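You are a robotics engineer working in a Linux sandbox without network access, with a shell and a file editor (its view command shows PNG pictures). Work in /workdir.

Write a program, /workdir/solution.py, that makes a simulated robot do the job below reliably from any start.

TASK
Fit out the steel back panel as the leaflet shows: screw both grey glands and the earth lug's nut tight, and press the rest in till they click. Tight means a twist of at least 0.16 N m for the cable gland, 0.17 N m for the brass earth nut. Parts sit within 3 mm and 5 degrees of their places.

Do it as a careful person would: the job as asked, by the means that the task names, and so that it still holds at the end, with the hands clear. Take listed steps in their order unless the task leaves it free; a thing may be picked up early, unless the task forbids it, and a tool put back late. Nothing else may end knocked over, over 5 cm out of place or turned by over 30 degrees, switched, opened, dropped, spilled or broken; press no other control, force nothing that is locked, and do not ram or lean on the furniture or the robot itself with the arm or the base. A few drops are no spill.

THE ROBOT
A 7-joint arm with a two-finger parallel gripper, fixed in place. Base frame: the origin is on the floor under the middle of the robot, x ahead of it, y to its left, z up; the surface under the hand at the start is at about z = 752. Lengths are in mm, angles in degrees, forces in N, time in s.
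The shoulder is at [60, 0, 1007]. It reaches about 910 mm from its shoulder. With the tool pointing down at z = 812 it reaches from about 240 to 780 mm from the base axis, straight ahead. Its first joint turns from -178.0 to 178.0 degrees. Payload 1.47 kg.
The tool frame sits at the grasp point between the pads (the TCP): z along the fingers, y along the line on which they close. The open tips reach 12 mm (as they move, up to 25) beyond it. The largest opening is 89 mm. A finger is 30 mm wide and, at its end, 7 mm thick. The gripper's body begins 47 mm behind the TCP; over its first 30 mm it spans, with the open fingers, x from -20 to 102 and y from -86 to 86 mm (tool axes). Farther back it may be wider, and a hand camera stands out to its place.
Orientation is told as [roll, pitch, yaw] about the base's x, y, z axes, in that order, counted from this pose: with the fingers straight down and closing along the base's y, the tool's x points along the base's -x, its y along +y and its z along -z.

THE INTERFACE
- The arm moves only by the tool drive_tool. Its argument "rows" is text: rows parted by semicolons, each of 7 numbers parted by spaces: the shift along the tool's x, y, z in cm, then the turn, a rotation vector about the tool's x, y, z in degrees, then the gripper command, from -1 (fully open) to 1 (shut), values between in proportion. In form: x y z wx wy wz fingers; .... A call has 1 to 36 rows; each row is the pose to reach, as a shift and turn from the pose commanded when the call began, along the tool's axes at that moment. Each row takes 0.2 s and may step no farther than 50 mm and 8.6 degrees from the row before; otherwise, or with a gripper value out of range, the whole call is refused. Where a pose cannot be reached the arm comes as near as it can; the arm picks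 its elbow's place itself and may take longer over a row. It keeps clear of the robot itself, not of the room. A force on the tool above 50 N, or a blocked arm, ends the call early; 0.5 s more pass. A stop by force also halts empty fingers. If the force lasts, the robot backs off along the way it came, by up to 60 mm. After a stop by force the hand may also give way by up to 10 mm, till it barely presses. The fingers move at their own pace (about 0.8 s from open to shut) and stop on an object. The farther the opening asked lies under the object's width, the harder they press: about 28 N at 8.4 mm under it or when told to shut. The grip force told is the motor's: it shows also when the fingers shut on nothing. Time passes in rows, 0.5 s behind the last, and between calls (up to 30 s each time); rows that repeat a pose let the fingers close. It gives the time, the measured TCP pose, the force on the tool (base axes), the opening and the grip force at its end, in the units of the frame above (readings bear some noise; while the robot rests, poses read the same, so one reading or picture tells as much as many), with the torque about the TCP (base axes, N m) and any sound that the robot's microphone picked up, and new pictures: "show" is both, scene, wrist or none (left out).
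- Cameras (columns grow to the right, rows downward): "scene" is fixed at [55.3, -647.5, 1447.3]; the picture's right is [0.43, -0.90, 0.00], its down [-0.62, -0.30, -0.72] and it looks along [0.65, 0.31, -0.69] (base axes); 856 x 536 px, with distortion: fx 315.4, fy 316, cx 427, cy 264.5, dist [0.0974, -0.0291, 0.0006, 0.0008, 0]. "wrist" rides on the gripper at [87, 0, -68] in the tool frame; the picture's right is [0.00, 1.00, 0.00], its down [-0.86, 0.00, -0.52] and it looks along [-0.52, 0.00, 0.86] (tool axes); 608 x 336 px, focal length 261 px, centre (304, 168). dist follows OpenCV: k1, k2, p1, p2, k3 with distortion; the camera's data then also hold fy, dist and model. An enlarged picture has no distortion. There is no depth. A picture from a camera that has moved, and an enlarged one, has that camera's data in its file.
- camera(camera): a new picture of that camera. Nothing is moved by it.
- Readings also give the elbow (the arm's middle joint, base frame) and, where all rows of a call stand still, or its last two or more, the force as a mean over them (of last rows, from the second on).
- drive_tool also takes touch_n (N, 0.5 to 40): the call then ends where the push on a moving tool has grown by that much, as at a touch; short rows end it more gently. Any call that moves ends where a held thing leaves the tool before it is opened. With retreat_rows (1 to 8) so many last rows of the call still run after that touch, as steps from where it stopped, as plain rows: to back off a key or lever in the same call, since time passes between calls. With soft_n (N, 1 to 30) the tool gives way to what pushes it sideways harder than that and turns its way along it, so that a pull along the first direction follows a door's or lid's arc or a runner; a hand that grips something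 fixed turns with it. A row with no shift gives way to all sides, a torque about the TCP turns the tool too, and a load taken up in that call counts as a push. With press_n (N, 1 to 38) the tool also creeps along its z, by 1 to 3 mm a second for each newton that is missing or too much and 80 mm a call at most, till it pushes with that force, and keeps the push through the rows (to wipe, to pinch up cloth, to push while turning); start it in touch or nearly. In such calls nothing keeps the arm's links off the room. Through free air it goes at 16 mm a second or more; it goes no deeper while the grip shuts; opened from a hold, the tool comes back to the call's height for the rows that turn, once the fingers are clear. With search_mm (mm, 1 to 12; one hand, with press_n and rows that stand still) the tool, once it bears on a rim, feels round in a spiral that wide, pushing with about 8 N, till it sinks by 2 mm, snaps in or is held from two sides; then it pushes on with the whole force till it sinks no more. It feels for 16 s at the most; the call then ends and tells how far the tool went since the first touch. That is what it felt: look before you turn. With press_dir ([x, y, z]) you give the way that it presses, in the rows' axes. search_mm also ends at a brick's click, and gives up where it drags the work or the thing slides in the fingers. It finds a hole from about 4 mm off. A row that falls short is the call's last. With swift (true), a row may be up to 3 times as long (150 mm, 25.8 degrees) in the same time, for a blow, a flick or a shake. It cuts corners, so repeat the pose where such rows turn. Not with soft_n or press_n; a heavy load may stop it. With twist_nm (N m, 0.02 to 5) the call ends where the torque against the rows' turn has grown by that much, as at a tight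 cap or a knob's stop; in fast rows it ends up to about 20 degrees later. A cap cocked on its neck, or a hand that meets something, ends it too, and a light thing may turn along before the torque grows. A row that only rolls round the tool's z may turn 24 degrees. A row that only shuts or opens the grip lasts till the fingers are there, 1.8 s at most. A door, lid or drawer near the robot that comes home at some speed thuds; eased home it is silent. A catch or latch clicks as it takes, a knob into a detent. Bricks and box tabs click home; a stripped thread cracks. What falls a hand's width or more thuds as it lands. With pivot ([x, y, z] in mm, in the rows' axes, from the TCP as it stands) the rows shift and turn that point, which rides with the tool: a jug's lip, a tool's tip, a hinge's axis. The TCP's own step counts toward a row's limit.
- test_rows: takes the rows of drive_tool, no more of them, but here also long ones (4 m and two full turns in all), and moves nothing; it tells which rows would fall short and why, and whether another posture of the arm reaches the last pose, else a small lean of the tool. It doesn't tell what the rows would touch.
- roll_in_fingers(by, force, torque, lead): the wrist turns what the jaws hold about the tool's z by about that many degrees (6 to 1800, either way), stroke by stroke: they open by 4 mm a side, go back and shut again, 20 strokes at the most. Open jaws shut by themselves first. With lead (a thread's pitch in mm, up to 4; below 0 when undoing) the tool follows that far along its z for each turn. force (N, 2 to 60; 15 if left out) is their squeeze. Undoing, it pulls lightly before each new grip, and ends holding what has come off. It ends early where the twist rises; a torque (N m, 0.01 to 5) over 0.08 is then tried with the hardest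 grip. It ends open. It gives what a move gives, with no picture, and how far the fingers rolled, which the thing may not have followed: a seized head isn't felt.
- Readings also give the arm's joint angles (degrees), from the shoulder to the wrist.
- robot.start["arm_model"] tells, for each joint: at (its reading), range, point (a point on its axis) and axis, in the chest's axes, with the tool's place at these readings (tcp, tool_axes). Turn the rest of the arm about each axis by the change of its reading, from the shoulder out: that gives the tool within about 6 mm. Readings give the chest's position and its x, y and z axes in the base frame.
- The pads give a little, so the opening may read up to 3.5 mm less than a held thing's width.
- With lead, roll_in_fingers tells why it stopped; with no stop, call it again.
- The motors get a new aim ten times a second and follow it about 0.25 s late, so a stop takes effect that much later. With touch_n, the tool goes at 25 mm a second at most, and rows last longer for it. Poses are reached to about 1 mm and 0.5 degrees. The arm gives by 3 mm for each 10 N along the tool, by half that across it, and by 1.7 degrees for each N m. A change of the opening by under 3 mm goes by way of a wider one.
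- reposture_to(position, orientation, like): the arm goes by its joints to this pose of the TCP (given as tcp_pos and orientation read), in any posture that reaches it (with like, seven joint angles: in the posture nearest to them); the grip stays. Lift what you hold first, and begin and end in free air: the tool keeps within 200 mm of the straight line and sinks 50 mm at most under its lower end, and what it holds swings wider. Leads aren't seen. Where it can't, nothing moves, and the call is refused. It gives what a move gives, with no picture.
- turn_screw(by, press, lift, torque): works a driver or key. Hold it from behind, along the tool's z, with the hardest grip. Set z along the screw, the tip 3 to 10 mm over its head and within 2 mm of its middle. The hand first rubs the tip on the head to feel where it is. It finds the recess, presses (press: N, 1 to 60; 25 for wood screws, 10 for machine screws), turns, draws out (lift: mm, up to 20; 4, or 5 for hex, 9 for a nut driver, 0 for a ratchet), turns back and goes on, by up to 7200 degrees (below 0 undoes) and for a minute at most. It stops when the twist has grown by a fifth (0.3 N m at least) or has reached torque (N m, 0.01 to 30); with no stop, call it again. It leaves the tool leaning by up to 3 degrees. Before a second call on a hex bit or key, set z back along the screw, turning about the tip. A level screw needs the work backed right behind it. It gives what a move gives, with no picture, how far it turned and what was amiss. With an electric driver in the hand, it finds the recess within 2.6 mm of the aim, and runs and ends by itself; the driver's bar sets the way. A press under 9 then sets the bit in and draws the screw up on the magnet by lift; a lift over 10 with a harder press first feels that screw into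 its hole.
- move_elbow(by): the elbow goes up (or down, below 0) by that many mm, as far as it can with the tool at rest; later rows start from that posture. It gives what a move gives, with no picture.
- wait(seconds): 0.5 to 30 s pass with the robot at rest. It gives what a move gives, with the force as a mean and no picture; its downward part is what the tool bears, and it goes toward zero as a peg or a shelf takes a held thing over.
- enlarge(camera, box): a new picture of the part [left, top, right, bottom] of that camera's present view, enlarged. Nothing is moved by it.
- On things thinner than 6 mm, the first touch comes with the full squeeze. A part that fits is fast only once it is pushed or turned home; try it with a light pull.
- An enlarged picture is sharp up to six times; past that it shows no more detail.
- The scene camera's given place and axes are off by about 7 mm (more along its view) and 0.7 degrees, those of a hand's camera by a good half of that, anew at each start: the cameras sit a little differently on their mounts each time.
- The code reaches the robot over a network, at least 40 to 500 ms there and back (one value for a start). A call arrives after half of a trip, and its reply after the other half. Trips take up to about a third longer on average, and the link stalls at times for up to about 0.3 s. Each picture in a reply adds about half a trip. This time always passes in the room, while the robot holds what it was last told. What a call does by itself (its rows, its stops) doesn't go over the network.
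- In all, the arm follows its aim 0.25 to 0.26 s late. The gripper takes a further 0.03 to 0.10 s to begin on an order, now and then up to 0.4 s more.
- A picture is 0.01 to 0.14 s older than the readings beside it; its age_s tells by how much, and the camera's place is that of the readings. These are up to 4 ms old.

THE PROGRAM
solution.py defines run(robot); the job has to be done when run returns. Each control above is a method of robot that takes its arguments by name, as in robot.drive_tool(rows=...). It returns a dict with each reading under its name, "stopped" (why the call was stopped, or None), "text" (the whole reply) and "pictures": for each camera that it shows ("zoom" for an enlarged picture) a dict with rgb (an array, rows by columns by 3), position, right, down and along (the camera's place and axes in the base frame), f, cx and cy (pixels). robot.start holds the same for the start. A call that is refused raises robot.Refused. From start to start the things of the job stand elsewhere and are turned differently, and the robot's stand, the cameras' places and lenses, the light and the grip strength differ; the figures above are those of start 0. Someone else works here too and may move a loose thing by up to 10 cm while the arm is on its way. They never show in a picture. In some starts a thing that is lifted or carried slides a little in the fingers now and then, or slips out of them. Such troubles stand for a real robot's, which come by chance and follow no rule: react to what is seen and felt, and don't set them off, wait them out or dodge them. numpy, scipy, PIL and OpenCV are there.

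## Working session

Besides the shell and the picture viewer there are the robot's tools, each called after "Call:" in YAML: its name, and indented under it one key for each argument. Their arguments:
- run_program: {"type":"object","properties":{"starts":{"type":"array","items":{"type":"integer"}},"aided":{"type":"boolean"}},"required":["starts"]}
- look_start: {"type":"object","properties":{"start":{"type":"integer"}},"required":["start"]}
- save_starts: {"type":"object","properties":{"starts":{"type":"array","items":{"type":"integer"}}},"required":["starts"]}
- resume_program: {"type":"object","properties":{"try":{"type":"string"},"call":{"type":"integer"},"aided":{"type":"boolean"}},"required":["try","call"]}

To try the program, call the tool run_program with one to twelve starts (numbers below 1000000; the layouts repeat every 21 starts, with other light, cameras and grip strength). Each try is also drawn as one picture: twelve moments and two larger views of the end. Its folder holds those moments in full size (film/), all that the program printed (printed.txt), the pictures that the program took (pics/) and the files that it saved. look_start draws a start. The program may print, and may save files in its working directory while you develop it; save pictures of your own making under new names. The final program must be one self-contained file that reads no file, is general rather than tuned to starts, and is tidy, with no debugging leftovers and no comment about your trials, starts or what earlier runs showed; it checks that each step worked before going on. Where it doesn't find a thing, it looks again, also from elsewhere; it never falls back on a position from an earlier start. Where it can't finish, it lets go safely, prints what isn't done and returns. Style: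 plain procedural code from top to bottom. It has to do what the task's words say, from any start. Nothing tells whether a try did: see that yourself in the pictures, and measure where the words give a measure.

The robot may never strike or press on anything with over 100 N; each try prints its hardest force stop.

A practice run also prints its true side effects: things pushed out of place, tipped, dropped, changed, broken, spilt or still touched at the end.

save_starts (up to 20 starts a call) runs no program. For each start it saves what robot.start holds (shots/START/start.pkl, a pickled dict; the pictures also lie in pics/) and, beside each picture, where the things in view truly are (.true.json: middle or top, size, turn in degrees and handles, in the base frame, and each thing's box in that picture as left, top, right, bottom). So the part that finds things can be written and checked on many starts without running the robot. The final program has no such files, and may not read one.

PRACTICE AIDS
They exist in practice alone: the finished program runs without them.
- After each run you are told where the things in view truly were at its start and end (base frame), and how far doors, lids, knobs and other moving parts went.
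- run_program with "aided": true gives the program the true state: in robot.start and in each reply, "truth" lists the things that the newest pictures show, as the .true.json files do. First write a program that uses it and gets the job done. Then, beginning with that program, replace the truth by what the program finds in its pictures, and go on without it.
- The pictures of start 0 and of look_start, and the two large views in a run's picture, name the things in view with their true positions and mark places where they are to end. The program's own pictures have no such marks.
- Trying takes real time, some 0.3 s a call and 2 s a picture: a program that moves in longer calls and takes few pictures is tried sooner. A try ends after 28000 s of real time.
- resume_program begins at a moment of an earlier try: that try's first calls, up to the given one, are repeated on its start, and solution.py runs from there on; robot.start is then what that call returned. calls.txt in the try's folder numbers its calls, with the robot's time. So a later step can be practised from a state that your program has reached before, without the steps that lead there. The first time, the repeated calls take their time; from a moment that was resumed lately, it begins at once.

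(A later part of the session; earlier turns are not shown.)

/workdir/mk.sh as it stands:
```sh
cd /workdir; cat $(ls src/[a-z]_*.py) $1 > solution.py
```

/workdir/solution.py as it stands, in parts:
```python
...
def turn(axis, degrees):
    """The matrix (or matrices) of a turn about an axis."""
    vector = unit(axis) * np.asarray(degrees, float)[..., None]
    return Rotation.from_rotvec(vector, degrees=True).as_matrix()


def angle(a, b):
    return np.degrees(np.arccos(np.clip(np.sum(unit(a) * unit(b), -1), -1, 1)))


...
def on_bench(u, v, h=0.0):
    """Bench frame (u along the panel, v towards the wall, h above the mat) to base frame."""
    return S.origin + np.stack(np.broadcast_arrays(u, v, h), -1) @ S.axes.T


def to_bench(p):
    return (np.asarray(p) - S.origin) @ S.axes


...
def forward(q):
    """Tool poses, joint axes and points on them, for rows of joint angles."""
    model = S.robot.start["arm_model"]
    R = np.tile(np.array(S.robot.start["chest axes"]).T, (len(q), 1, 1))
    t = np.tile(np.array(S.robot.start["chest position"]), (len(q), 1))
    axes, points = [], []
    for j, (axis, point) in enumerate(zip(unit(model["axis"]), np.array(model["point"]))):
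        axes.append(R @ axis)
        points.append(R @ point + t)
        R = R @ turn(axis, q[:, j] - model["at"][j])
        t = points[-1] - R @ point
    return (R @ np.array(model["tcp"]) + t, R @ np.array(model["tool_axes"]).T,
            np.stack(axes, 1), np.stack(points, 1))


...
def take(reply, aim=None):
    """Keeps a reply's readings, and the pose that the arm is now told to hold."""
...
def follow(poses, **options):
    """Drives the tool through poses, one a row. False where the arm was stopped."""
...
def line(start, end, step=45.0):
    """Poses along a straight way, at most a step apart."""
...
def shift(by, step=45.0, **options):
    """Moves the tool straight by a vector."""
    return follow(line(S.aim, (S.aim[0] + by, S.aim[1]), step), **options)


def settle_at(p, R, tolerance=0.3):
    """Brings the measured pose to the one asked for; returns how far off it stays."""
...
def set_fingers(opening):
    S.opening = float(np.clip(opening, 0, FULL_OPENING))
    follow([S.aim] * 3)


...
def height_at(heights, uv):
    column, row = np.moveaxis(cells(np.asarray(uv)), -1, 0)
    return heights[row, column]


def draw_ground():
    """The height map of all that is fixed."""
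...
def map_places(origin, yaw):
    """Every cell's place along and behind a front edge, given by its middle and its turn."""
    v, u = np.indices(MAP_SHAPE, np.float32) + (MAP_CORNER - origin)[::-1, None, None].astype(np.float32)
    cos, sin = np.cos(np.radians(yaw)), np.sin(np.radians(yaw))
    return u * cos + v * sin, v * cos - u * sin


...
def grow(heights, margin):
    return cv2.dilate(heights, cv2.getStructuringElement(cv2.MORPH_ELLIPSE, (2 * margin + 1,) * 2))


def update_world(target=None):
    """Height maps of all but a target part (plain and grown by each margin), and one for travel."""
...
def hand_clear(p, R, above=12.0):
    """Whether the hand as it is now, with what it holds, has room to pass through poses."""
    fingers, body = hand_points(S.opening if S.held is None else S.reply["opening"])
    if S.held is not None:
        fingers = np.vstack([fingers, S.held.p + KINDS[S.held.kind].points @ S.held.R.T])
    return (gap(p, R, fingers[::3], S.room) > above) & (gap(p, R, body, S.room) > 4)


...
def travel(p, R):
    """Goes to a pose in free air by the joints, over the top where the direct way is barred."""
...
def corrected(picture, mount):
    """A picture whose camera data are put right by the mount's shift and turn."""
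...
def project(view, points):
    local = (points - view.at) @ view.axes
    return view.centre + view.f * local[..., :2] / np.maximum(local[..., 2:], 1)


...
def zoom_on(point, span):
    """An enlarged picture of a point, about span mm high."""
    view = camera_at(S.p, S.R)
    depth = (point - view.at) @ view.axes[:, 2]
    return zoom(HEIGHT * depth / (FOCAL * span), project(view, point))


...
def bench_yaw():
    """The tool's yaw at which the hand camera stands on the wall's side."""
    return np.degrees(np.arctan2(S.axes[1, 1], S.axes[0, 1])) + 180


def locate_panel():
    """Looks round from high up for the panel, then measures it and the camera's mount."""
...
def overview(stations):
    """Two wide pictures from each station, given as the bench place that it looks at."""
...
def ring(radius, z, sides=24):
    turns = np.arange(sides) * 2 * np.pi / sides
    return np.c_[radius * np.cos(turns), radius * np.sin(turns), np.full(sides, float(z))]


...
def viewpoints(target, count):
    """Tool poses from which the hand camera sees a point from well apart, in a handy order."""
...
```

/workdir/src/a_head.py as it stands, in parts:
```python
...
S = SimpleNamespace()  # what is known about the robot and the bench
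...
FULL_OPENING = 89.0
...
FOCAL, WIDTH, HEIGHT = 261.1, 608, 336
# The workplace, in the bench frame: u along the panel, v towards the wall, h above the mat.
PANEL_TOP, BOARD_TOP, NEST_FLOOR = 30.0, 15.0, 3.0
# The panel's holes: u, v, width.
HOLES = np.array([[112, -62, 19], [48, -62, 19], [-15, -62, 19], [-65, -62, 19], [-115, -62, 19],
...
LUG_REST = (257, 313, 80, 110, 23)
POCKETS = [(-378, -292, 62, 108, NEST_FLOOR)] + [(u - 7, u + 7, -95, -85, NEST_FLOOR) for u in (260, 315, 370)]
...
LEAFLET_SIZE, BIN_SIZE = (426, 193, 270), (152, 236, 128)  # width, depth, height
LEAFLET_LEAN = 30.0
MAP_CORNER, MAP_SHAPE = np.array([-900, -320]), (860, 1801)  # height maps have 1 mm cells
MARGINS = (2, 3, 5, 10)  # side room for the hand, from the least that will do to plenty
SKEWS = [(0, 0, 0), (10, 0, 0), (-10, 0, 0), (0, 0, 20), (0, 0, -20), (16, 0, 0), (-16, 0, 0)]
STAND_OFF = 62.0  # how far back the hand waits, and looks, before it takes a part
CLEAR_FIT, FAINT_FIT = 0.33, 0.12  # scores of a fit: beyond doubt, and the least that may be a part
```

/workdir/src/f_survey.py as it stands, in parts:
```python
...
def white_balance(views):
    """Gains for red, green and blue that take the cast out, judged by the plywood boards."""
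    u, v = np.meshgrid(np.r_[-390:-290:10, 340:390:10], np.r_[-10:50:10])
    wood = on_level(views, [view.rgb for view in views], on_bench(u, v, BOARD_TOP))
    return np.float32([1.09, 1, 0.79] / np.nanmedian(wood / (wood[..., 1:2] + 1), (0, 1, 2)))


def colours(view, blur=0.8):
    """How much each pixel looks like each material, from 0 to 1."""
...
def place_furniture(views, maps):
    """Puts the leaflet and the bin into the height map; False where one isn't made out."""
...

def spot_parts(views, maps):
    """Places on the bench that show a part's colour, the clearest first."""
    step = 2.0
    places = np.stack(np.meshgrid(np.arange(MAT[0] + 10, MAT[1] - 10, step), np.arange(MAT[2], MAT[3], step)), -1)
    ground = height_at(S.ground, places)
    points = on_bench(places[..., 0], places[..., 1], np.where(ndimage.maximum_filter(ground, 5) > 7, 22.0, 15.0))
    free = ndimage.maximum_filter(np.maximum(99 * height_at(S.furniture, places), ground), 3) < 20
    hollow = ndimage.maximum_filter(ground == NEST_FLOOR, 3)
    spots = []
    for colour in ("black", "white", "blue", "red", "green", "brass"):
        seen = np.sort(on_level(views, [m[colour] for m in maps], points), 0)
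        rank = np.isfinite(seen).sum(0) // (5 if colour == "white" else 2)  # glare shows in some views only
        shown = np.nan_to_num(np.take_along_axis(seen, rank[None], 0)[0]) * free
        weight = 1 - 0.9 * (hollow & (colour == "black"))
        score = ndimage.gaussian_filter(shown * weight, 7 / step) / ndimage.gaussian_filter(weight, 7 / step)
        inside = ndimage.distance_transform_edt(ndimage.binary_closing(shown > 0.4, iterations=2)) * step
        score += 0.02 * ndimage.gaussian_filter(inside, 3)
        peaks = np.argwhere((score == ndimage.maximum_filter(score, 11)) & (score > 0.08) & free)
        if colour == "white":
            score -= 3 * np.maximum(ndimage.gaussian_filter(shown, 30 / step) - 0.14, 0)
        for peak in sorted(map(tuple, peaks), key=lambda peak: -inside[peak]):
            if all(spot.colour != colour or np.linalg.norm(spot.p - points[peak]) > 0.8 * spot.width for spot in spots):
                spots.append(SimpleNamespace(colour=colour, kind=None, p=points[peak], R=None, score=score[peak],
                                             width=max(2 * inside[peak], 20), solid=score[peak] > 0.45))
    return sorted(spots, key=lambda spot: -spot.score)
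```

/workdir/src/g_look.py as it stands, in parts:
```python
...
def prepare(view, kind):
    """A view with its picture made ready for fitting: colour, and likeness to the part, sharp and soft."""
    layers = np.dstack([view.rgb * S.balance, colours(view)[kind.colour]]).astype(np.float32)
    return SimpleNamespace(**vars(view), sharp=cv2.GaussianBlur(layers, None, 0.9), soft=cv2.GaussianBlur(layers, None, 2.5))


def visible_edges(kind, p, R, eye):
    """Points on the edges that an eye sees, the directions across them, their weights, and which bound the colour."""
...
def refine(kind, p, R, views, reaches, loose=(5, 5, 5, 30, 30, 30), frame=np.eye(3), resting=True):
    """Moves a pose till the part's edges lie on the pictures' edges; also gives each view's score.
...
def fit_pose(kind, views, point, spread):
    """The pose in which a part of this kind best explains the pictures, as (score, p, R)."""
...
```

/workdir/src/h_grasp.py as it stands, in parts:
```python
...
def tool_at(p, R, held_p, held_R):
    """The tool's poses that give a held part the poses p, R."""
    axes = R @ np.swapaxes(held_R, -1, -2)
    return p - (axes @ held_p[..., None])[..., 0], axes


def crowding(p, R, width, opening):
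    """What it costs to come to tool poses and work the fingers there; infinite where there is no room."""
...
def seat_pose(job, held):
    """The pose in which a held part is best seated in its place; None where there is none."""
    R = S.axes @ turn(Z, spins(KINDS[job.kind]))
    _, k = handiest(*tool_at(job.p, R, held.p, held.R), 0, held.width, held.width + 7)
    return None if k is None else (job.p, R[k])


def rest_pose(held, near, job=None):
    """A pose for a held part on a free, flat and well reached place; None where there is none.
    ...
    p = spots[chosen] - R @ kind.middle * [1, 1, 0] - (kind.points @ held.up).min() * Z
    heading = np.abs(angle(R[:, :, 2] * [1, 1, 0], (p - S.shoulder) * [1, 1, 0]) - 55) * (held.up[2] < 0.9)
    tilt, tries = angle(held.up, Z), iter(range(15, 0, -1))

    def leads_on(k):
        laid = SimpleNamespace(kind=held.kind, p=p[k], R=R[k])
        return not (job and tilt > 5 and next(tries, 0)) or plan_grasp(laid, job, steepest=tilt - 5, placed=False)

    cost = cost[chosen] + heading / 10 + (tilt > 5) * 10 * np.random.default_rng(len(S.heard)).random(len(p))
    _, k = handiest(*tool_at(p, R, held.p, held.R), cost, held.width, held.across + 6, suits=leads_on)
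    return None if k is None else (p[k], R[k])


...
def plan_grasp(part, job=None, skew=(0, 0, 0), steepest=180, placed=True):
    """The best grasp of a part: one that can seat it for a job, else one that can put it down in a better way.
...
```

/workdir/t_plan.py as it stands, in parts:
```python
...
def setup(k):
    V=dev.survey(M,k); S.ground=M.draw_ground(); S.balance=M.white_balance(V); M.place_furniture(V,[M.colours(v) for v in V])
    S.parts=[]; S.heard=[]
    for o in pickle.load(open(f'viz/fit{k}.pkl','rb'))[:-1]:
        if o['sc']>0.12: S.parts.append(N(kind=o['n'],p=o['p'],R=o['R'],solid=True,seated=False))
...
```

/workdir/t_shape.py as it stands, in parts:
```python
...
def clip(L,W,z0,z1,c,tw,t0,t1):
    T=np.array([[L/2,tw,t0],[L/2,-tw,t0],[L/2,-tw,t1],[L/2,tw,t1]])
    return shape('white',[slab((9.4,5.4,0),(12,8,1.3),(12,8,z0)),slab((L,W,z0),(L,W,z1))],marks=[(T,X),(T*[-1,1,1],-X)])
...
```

```bash
cd /workdir && sed -i 's/np.random.default_rng(len(S.heard)).random(len(p))/S.dice.random(len(p))/' src/h_grasp.py && sed -i 's/S.heard=\[\]/S.dice=np.random.default_rng(0)/' t_plan.py && cat > src/i_act.py <<'E'


# ---------------------------------------------------------------- looking at one part

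def middle_of(part):
    return part.p + part.R @ KINDS[part.kind].middle if part.kind else part.p


def picture_of(kind, p, R):
    """An enlarged picture of a part in a pose, ready for fitting."""
    return prepare(zoom_on(p + R @ kind.middle, 0.8 * kind.girth + 35), kind)


def inspect(part):
    """Finds a part's kind and pose from several sides; forgets it where none is there."""
    update_world(part)
    point, spread = middle_of(part), (15, 15) if part.kind or part.width > 35 else (7.5, 7.5)
    names = [part.kind] if part.kind else [name for name, kind in KINDS.items() if kind.colour == part.colour
                                           and (name != "grille" or part.width > 35)]
    if part.colour == "black" and not part.kind and height_at(grow(-S.ground, 5), to_bench(point)) == -NEST_FLOOR:
        u0, u1, v0, v1, _ = POCKETS[0]
        if u0 < to_bench(point)[0] < u1 and v0 < to_bench(point)[1] < v1:
            point, spread = on_bench((u0 + u1) / 2, (v0 + v1) / 2, BOARD_TOP), (32, 12)
    views, best = [], (-1,)
    poses = viewpoints(point, 5)
    for batch in (poses[:3], poses[3:]):
        set_fingers(FULL_OPENING)
        views += [zoom_on(point, 150 if part.width > 45 or spread[0] > 20 else 85) for pose in batch if travel(*pose)]
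        if len(views) > 1:
            best = max((*fit_pose(KINDS[name], views, point, spread), name) for name in names)
        if best[0] > CLEAR_FIT:
            break
    dev_inspect(part, best, views)  # DEV
    if best[0] < FAINT_FIT:
        S.parts.remove(part)
        return False
    found = best[1] + best[2] @ KINDS[best[3]].middle
    part.steady = bool(part.kind) and np.linalg.norm(found - point) < 2
    part.score, part.p, part.R, part.kind = best
    part.solid = part.fresh = True
    S.parts = [other for other in S.parts if other is part or other.seated or np.linalg.norm(middle_of(other) - found) > 14]
    return True


def still_there(part):
    """Whether the camera sees a part where it was."""
    kind = KINDS[part.kind]
    p, _, (score,) = refine(kind, part.p, part.R, [picture_of(kind, part.p, part.R)], (3, 2, 1.5, 1, 0.7), (3, 3, 0.2, 1, 1, 3))
    dev_log("last look", round(score, 2), (p - part.p).round(1))  # DEV
    return score > 0.4 * part.score and np.linalg.norm(p - part.p) < 2.2


def holding():
    """Whether the shut fingers are as far apart as the held part is wide."""
    if S.held is not None and not S.held.width - 5 < S.reply["opening"] < S.held.across + 2:
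        dev_log("LOST", S.reply["opening"])  # DEV
        S.held = None
    return S.held is not None


def measure_hold():
    """Looks how the part sits between the fingers, and takes it over where it has slid."""
    held, kind = S.held, KINDS[S.held.kind]
    p, R = S.p + S.R @ held.p, S.R @ held.R
    view, fits = picture_of(kind, p, R), []
    for along, down, pitch in [(0, 0, 0), (4, 0, 0), (-4, 0, 0), (0, 4, 0), (0, -4, 0), (3, 7, 0), (-3, 7, 0), (0, 0, 12), (0, 0, -12)]:
        turned = turn(S.R[:, 1], pitch) @ R
        start = p + (R - turned) @ kind.middle + S.R @ [along, 0, down]
        *pose, (score,) = refine(kind, start, turned, [view], (2.5, 2, 1.5, 1, 0.7, 0.7), (1.5, 0.3, 1.5, 1, 4, 1), S.R, False)
        fits.append((score + 0.04 * (along == down == pitch == 0), *pose))
    score, seen_p, seen_R = max(fits, key=lambda fit: fit[0])
    slid = S.R.T @ (seen_p - p + (seen_R - R) @ kind.middle)
    pitch = Rotation.from_matrix(S.R.T @ seen_R @ R.T @ S.R).as_rotvec(degrees=True)[1]
    dev_hold(view, score, slid, pitch, seen_p, seen_R)  # DEV
    if score > FAINT_FIT and (np.linalg.norm(slid) > 2 or abs(pitch) > 5):
        turned = turn(Y, pitch * (abs(pitch) > 3)) @ held.R
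        held.p, held.R = held.p + slid * [1, 0, 1] + (held.R - turned) @ kind.middle, turned


# ---------------------------------------------------------------- handling one part

def go_near(p, R, way, least):
    """Travels to the nearest pose in free air on a way out from a tool pose."""
    for distance in least + np.array([0, 10, 20, 35, 55, 80]):
        if hand_clear((p + distance * way)[None], R[None])[0] and travel(p + distance * way, R):
            return True
    return False


def creep_to(p, R, step, touch):
    """Moves in short rows; False where the hand or its load touches something on the way."""
    return follow(line(S.aim, (S.aim[0] + p - S.p, R @ S.R.T @ S.aim[1]), step), touch_n=touch)


def let_go(opening):
    """Opens the fingers and draws the hand back along them."""
    S.held = None
    set_fingers(opening)
    shift(-12 * S.R[:, 2], 3)
    shift(-(STAND_OFF - 12) * S.R[:, 2], 17)


def pick(part, grasp):
    """Takes a part and lifts it; False where it isn't in the hand afterwards."""
    p, R = grasp.pose
    part.fresh = False
    set_fingers(grasp.opening)
    if not go_near(p, R, -R[:, 2], STAND_OFF) or not (still_there(part) or part.steady):
        return False
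    if creep_to(p - 30 * R[:, 2], R, 5, 4):
        settle_at(p - 30 * R[:, 2], R)
        if creep_to(p - 3 * R[:, 2], R, 2, 4):
            creep_to(p, R, 1, 3)
    dev_log("at grasp", (S.R.T @ (S.p - p)).round(1), S.reply["stopped"])  # DEV
    if np.linalg.norm(S.p - p) > 2.5:
        let_go(S.opening)
        return False
    if not S.reply["stopped"]:
        settle_at(p, R)
    grasp.p = grasp.p + R.T @ (p - S.p) * [1, 0, 1]
    S.held = grasp
    set_fingers(0)
    dev_log("gripped", S.reply["opening"], S.reply["ft_force"])  # DEV
    if not holding():
        let_go(grasp.opening)
        return False
    shift(10 * Z, 2.5)
    shift(35 * Z, 12)
    return holding()


def put_down(part, job=None):
    """Puts the held part on a free place, as upright as the grasp allows."""
    pose = rest_pose(S.held, S.p, job)
    if pose is None or not go_near(*tool_at(*pose, S.held.p, S.held.R), Z, 20) or not holding():
        return False
    measure_hold()
    p, R = tool_at(*pose, S.held.p, S.held.R)
    if creep_to(p + 7 * Z, R, 4, 4):
        settle_at(p + 7 * Z, R)
        creep_to(p - 1.5 * Z, R, 0.5, 2.5)
    dev_log("put", to_bench(pose[0]).round(), (S.p - p).round(1), S.reply["ft_force"], S.reply["stopped"] is not None)  # DEV
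    part.p, part.R = pose
    let_go(S.held.across + 6)
    return True


def press(force, search=0.0):
    """Presses straight down, feeling round for the hole if asked; tells whether a part clicked in."""
    heard = len(S.heard)
    follow([S.aim] * 5, press_n=force, press_dir=(S.R.T @ -Z).tolist(), **({"search_mm": search} if search else {}))
    dev_log("press", force, search, S.reply["ft_force"], dev_text())  # DEV
    S.aim = (S.p, S.R)
    return "snap" in S.heard[heard:]


def unload():
    """Gives way to what bears on the hand."""
    for _ in range(3):
        force = np.array(S.reply["ft_force"])
        if np.linalg.norm(force) < 3:
            break
        follow([(S.aim[0] + force * [0.15, 0.15, 0.3], S.aim[1])] * 2)


def click_in(p, R):
    """Presses the held part home; tells whether it clicked."""
    for force, search in ((12, 3), (20, 0), (27, 0)):
        clicked = press(force, search)
        dev_log("depth", (S.p - p).round(1))  # DEV
        unload()
        if clicked or not holding() or S.p[2] < p[2] - 1.2:
            return clicked
    return False


def start_thread(p, R, rise):
    """Lowers a gland or the nut till it rests on the first thread; tells whether it is in."""
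    creep_to(p, R, 0.5, 2.5)
    dev_log("lowered", (S.p - p).round(1), rise, S.reply["ft_force"])  # DEV
    if S.p[2] - p[2] > rise - 1.5:
        press(9, 3)
        unload()
        dev_log("searched", (S.p - p).round(1))  # DEV
    return S.p[2] - p[2] < rise - 1.5


def slip_on(p, R, rise):
    """Lowers the lug's ring over the stud, trying round about where it lands on top."""
    for offset in np.vstack([[0, 0, 0], ring(1.0, 0, 6), ring(2.0, 0, 10)]):
        settle_at(p + offset + (rise + 1.5) * Z, R, 0.2)
        creep_to(p + offset - 0.5 * Z, R, 0.6, 2)
        dev_log("lug", offset.round(1), (S.p - p).round(1), S.reply["ft_force"])  # DEV
        if S.p[2] - p[2] < rise - 4:
            if S.p[2] - p[2] > 2:
                press(4)
                unload()
            return True
        shift(2.5 * Z, 1.5)
    return False


def tighten(job):
    """Screws a started gland or nut down to its torque."""
    kind = KINDS[job.kind]
    for _ in range(8):
        before = len(S.heard)
        take(S.robot.roll_in_fingers(by=1800, force=15, lead=job.lead, torque=job.torque))
        dev_log("roll", to_bench(S.p).round(1), dev_text())  # DEV
        S.opening = S.reply["opening"]
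        if "twist" in (S.reply["stopped"] or ""):
            return True
    return False


def seat(part, job):
    """Carries the held part to its place and fits it; tells whether it went home."""
    held, kind = S.held, KINDS[job.kind]
    pose = seat_pose(job, held)
    if pose is None or not go_near(*tool_at(*pose, held.p, held.R), Z, job.rise + 14) or not holding():
        return False
    measure_hold()
    pose = seat_pose(job, held) if crowding(*tool_at(pose[0], pose[1][None], held.p, held.R), held.width, held.width + 7)[0] == np.inf else pose
    if pose is None:
        return False
    p, R = tool_at(*pose, held.p, held.R)
    creep_to(p + (job.rise + 4) * Z, R, 4, 4)
    settle_at(p + (job.rise + 1.5) * Z, R, 0.2)
    if job.lead:
        done = start_thread(p, R, job.rise) and tighten(job)
    else:
        done = slip_on(p, R, job.rise) if job.kind == "lug" else click_in(p, R)
    part.p, part.R = pose
    let_go(max(held.width + 7, S.opening))
    view = picture_of(kind, *pose)
    seen, _, (score,) = refine(kind, *pose, [view], (3, 2, 1.5, 1, 0.7), (0.4, 0.4, 4, 2, 2, 10))
    dev_seated(job, done, score, seen - pose[0], view)  # DEV
    return done
E
cat > src/j_job.py <<'E'


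# ---------------------------------------------------------------- the job

def list_jobs():
    """The leaflet's steps: which part goes where, how far above its seat it first meets its place."""
    jobs = []
    for name, u, v in PLACES:
        kind = KINDS[name]
        lead, torque = THREADS.get(name, (0, 0))
        h = PANEL_TOP + {"lug": 0, "nut": LUG_SHEET}.get(name, -kind.seat)
        rise = STUD_TOP - h if name in ("lug", "nut") else kind.seat
        jobs.append(SimpleNamespace(kind=name, p=on_bench(u, v, h), rise=rise, lead=lead, torque=torque))
    return jobs


def survey():
    """Looks over the whole bench for the furniture and the loose parts."""
    set_fingers(FULL_OPENING)
    views = overview(STATIONS)
    S.balance = white_balance(views)
    maps = [colours(view) for view in views]
    place_furniture(views, maps)
    S.parts = [part for part in S.parts if part.seated] + spot_parts(views, maps)
    u0, u1, v0, v1, h = LUG_REST
    S.parts.append(loose_part("sleeve", on_bench((u0 + u1) / 2, (v0 + v1) / 2, h + 4), 0.5, 40))
    update_world()


def find(name):
    """A loose part of a kind whose pose has just been measured; None where there is none."""
    for _ in range(30):
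        likely = [part for part in S.parts if not part.seated and (part.kind == name if part.kind else part.colour == KINDS[name].colour
                  and part.score > 0.2 and (name != "grille" or part.width > 35))]
        if not likely:
            return None
        part = max(likely, key=lambda part: (bool(part.kind), part.fresh, part.width > 48, part.score))
        if (part.fresh or inspect(part)) and part.kind == name:
            return part
    return None


def choose_grasp(part, job):
    """A grasp of a part, after a close look at the neighbours that may be in its way."""
    update_world(part)
    grasp = plan_grasp(part, job)
    if grasp is None or not grasp.direct:
        for other in list(S.parts):
            if other.solid and not other.kind and np.linalg.norm(other.p - middle_of(part)) < 50 + (other.width + part.width) / 2:
                inspect(other)
        update_world(part)
        grasp = plan_grasp(part, job)
    for skew in SKEWS:
        grasp = grasp or plan_grasp(part, None, skew)
    return grasp


def do(job):
    """Finds a part for a job, rights it where need be, and fits it."""
    surveys = 0
    for _ in range(12):
        part = find(job.kind)
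        if part is None:
            surveys += 1
            if surveys > 3:
                break
            dev_log("SURVEY AGAIN")  # DEV
            survey()
            continue
        grasp = choose_grasp(part, job)
        dev_grasp(part, grasp)  # DEV
        if grasp is None:
            S.parts.remove(part)
            continue
        if not pick(part, grasp):
            continue
        S.parts.remove(part)
        update_world()
        part.seated = grasp.direct and seat(part, job)
        if holding():
            put_down(part, job)
        if holding():
            return False
        S.parts.append(part)
        if part.seated:
            return True
    return False


def run(robot):
    S.robot, S.heard, S.parts, S.held = robot, [], [], None
    S.opening, S.mount, S.dice = FULL_OPENING, np.zeros(6), np.random.default_rng(0)
    S.shoulder = robot.start["chest position"] + robot.start["arm_model"]["point"][0] @ np.array(robot.start["chest axes"])
    take(robot.start)
    S.ground = draw_ground()
    S.furniture = np.float32(map_places(np.array([0, 140]), 0)[1] > 0) * LEAFLET_SIZE[2]
    update_world()
    if not locate_panel():
        print("Nothing is done: the panel was not found.")
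        return
    survey()
    dev_start()  # DEV
    jobs = list_jobs()
    jobs = dev_jobs(jobs)  # DEV
    while jobs and do(jobs[0]):
        jobs.pop(0)
    shift(60 * Z)
    dev_end()  # DEV
    print("Not done: " + ", ".join(job.kind for job in jobs) if jobs else "The panel is fitted out.")
E
cat > devlog.py <<'E'


import pickle, time, os
LOG = open("log.txt", "w")
def dev_log(*a):
    print(f"{S.reply['clock']:.0f}", *a, file=LOG, flush=True)
def dev_text():
    keep = [l[:90] for l in S.reply["text"].splitlines() if l.split(":")[0].split(" ")[0] in ("heard", "stopped", "the", "fingers", "strokes")]
    return keep
def dev_truth(point, name=None):
    T = getattr(S, "dev_truth", [])
    T = [t for t in T if np.linalg.norm(t["centre"] - point) < 30]
    if not T: return "no truth"
    t = min(T, key=lambda t: np.linalg.norm(t["centre"] - point))
    return f"truth {t['name']} e{(point - t['centre']).round(1)} t{t['tilt']}"
_zoom = zoom
def zoom(times, pixel):
    half = np.array([WIDTH, HEIGHT]) / 2 / np.clip(times, 1, 6)
    middle = np.clip(pixel, half, [WIDTH, HEIGHT] - half)
    box = [int(round(edge)) for edge in np.r_[middle - half, middle + half]]
    r = S.robot.enlarge(camera="wrist", box=box)
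    S.dev_truth = r.get("truth") or []
    return corrected(r["pictures"]["zoom"], S.mount)
def dev_overlay(view, kind, p, R, tag, size=240):
    at, ac, w, b = visible_edges(kind, p, R, view.at); c = project(view, p + R @ kind.middle)
    px = project(view, at); half = max(np.abs(px - c).max() * 1.4, 40); k = size / 2 / half
    im = cv2.warpAffine(view.rgb, np.float32([[k, 0, size / 2 - k * c[0]], [0, k, size / 2 - k * c[1]]]), (size, size), flags=cv2.INTER_CUBIC)
    if kind.colour == "black": im = (255 * (im / 255.) ** .6).astype(np.uint8)
    for q, bb in zip(px, b): cv2.circle(im, tuple(((q - c) * k * 16 + size * 8).astype(int)), 12, (255, 0, 255) if bb else (255, 160, 0), -1, cv2.LINE_AA, 4)
    cv2.putText(im, f"{S.reply['clock']:.0f} {tag}", (3, 14), 0, .45, (255, 255, 0), 1)
    S.dev_n = getattr(S, "dev_n", 0) + 1
    cv2.imwrite(f"ov_{S.dev_n:03d}_{tag.split()[0]}.jpg", im[..., ::-1])
def dev_inspect(part, best, views):
    if best[0] == -1: return dev_log("inspect: no views", part.colour, to_bench(part.p).round())
    k = KINDS[best[3]]; m = best[1] + best[2] @ k.middle
    dev_log("inspect", part.colour, f"{part.score:.2f} ->", best[3], f"{best[0]:.2f}", to_bench(m).round(1), f"t{angle(best[2][:, 2], Z):.0f}", len(views), dev_truth(m))
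    if best[0] < 0.45:
        for v in views: dev_overlay(v, k, best[1], best[2], f"insp {best[3]} {best[0]:.2f}")
def dev_hold(view, score, slid, pitch, p, R):
    k = KINDS[S.held.kind]
    dev_log("hold", f"{score:.2f}", slid.round(1), round(pitch, 1), dev_truth(p + R @ k.middle))
    dev_overlay(view, k, p, R, f"hold {score:.2f} {slid[0]:.1f} {slid[2]:.1f} {pitch:.0f}")
    pickle.dump((view.given, S.mount, S.balance, S.held, S.p, S.R, S.dev_truth), open(f"hold_{S.dev_n:03d}.pkl", "wb"))
def dev_seated(job, done, score, off, view):
    k = KINDS[job.kind]
    dev_log("SEATED" if done else "NOT SEATED", job.kind, f"{score:.2f}", off.round(1), dev_truth(job.p + S.axes @ k.middle))
    dev_overlay(view, k, job.p + off, S.axes, f"seat {score:.2f} {off[2]:.1f}")
def dev_grasp(part, g):
    dev_log("--- grasp", part.kind, None if g is None else f"direct {g.direct} lean {angle(g.R[:, 2], -Z):.0f} tool {angle(g.pose[1][:, 2], -Z):.0f} x {(g.p + g.R @ KINDS[g.kind].middle)[0]:.0f} open {g.opening:.0f} rest {angle(g.up, Z):.0f}")
def dev_start():
    dev_log("origin", S.origin.round(2), "mount", S.mount.round(2), "yaw", round(bench_yaw(), 2))
    dev_log([(p.colour, round(float(p.score), 2), round(p.width), *to_bench(p.p)[:2].round().tolist()) for p in S.parts if p.score > 0.2])
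def dev_jobs(jobs):
    return jobs
def dev_end():
    dev_log("heard", S.heard, "cpu", round(time.process_time()))
E
python3 - <<'E'
def sub(f,a,b):
    s=open(f).read(); assert a in s,(f,a); open(f,'w').write(s.replace(a,b))
f='/workdir/src/a_head.py'
sub(f,'SKEWS = [(0, 0, 0), ','SKEWS = [')
sub(f,'''PANEL_TOP, BOARD_TOP, NEST_FLOOR = 30.0, 15.0, 3.0
''','''PANEL_TOP, BOARD_TOP, NEST_FLOOR, STUD_TOP, LUG_SHEET = 30.0, 15.0, 3.0, 45.5, 1.2
# The leaflet's steps in their order: part, u, v.
PLACES = [("gland", 112, -62), ("gland", 48, -62), ("grommet", -15, -62), ("grommet", -65, -62),
          ("grommet", -115, -62), ("clip", 130, 0), ("clip", 75, 0), ("clip", 20, 0), ("grille", -70, 52),
          ("green lamp", 40, 62), ("red lamp", 95, 62), ("lug", -131, 0), ("nut", -155, 0),
          ("buffer", 168, 83), ("buffer", -168, 83), ("buffer", 168, -83), ("buffer", -168, -83)]
THREADS = {"gland": (1.5, 0.3), "nut": (1.0, 0.22)}  # lead, torque
''')
sub(f,'''MAP_CORNER,''','''STATIONS = [(-420, -140), (-140, -140), (140, -140), (420, -140), (480, 70), (200, 70), (-200, 70), (-480, 70),
            (-380, 270), (0, 200), (380, 270)]  # where the survey looks
MAP_CORNER,''')
f='/workdir/src/f_survey.py'
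sub(f,'''spots.append(SimpleNamespace(colour=colour, kind=None, p=points[peak], R=None, score=score[peak],
                                             width=max(2 * inside[peak], 20), solid=score[peak] > 0.45))''','''spots.append(loose_part(colour, points[peak], score[peak], max(2 * inside[peak], 20)))''')
sub(f,'''def spot_parts(''','''def loose_part(colour, p, score, width):
    """A place that may hold a part. Its kind and pose come with a close look, which makes it fresh."""
    return SimpleNamespace(colour=colour, kind=None, p=p, R=None, score=score, width=width, solid=score > 0.45,
                           fresh=False, steady=False, seated=False, name=object())


def spot_parts(''')
E
sed -i 's/S.parts.remove(part)/forget(part)/' src/i_act.py src/j_job.py
python3 - <<'E'
def sub(f,a,b):
    s=open(f).read(); assert a in s,(f,a); open(f,'w').write(s.replace(a,b))
sub('/workdir/src/f_survey.py',', name=object()','')
sub('/workdir/src/i_act.py','''def picture_of''','''def forget(part):
    S.parts = [other for other in S.parts if other is not part]


def picture_of''')
sub('/workdir/src/i_act.py','''best = max((*fit_pose(KINDS[name], views, point, spread), name) for name in names)''','''best = max(((*fit_pose(KINDS[name], views, point, spread), name) for name in names), key=lambda fit: fit[0])''')
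E
sh mk.sh devlog.py; python3 -m pyflakes solution.py 2>/dev/null | head; python3 -c "import ast;ast.parse(open('solution.py').read())"
```

```text
(no output)
```

Call:
run_program:
  starts: [0,13]
  aided: true

```text
start 0: the program ran to its end; ended at 1957 s after 905 calls; force stops 0; side effects: bp buffer is still touched; picture: runs/018_start0/film.png
truly, at the start (base frame, mm): earth lug middle [570.0, -83.0, 767.0], turned -90.0 degrees; rubber buffer middle [574.0, 610.0, 750.0], turned -172.0 degrees; rubber buffer middle [295.0, 516.0, 750.0], turned -77.0 degrees; rubber buffer middle [656.0, 485.0, 750.0], turned 167.0 degrees; rubber buffer middle [298.0, 567.0, 750.0], turned 2.0 degrees; stepped grommet middle [614.0, 308.0, 755.0], turned -106.0 degrees; stepped grommet middle [456.0, 647.0, 752.0], turned 127.0 degrees; stepped grommet middle [472.0, 421.0, 764.0], turned -169.0 degrees; cable clip middle [315.0, 159.0, 751.0], turned 51.0 degrees; cable clip middle [316.0, -185.0, 751.0], turned 45.0 degrees; cable clip middle [613.0, -109.0, 751.0], turned -1.0 degrees; vent grille middle [298.0, 337.0, 748.0], turned -64.0 degrees; green signal lamp middle [301.0, -16.0, 754.0], turned -25.0 degrees; red signal lamp middle [611.0, 97.0, 754.0], turned -141.0 degrees; cable gland middle [617.0, -156.0, 758.0], turned -99.0 degrees; cable gland middle [769.0, -112.0, 758.0], turned -24.0 degrees
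truly, at the end (base frame, mm): earth lug middle [475.0, 341.0, 774.0], turned -90.0 degrees; rubber buffer middle [574.0, 610.0, 750.0], turned -172.0 degrees; rubber buffer middle [558.0, 368.0, 773.0], turned -146.0 degrees; rubber buffer middle [656.0, 486.0, 856.0], turned 166.0 degrees; rubber buffer middle [558.0, 32.0, 773.0], turned -64.0 degrees; stepped grommet middle [413.0, 315.0, 776.0], turned -155.0 degrees; stepped grommet middle [413.0, 215.0, 776.0], turned 105.0 degrees; stepped grommet middle [413.0, 265.0, 776.0], turned 119.0 degrees; cable clip middle [475.0, 70.0, 774.0], turned 90.0 degrees; cable clip middle [475.0, 180.0, 774.0], turned 90.0 degrees; cable clip middle [475.0, 125.0, 774.0], turned -90.0 degrees; vent grille middle [527.0, 270.0, 772.0], turned -90.0 degrees; green signal lamp middle [537.0, 160.0, 775.0], turned -7.0 degrees; red signal lamp middle [537.0, 105.0, 775.0], turned -132.0 degrees; cable gland middle [413.0, 152.0, 780.0], turned -178.0 degrees; cable gland middle [413.0, 88.0, 780.0], turned -120.0 degrees
Not done: buffer, buffer

start 13: the program ran to its end; ended at 907 s after 581 calls; force stops 0; side effects: none; picture: runs/018_start13/film.png
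truly, at the start (base frame, mm): earth lug middle [570.0, -330.0, 767.0], turned -89.0 degrees; rubber buffer middle [319.0, 288.0, 750.0], turned 12.0 degrees; rubber buffer middle [559.0, 289.0, 753.0], turned 157.0 degrees; rubber buffer middle [326.0, 342.0, 750.0], turned -49.0 degrees; rubber buffer middle [327.0, 179.0, 750.0], turned -28.0 degrees; stepped grommet middle [322.0, -73.0, 752.0], turned 81.0 degrees; stepped grommet middle [584.0, 393.0, 752.0], turned 106.0 degrees; stepped grommet middle [391.0, 378.0, 752.0], turned -68.0 degrees; cable clip middle [642.0, -105.0, 751.0], turned 163.0 degrees; cable clip middle [295.0, -449.0, 751.0], turned -24.0 degrees; cable clip middle [655.0, -357.0, 751.0], turned -85.0 degrees; vent grille middle [307.0, 86.0, 751.0], turned -160.0 degrees; green signal lamp middle [447.0, -512.0, 754.0], turned 150.0 degrees; red signal lamp middle [605.0, -504.0, 754.0], turned 107.0 degrees; cable gland middle [617.0, -408.0, 758.0], turned 76.0 degrees; cable gland middle [646.0, -258.0, 758.0], turned 74.0 degrees
truly, at the end (base frame, mm): earth lug middle [570.0, -330.0, 767.0], turned -89.0 degrees; rubber buffer middle [319.0, 288.0, 750.0], turned 12.0 degrees; rubber buffer middle [559.0, 289.0, 753.0], turned 157.0 degrees; rubber buffer middle [326.0, 342.0, 750.0], turned -49.0 degrees; rubber buffer middle [327.0, 179.0, 750.0], turned -28.0 degrees; stepped grommet middle [413.0, 15.0, 776.0], turned 156.0 degrees; stepped grommet middle [413.0, -35.0, 776.0], turned 67.0 degrees; stepped grommet middle [527.0, 93.0, 782.0], turned -114.0 degrees; cable clip middle [642.0, -105.0, 751.0], turned 163.0 degrees; cable clip middle [295.0, -449.0, 751.0], turned -24.0 degrees; cable clip middle [655.0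, -357.0, 751.0], turned -85.0 degrees; vent grille middle [307.0, 87.0, 751.0], turned -161.0 degrees; green signal lamp middle [447.0, -512.0, 754.0], turned 150.0 degrees; red signal lamp middle [605.0, -504.0, 754.0], turned 107.0 degrees; cable gland middle [413.0, -162.0, 780.0], turned 1.0 degrees; cable gland middle [413.0, -98.0, 780.0], turned 60.0 degrees
Not done: grommet, clip, clip, clip, grille, green lamp, red lamp, lug, nut, buffer, buffer, buffer, buffer
```

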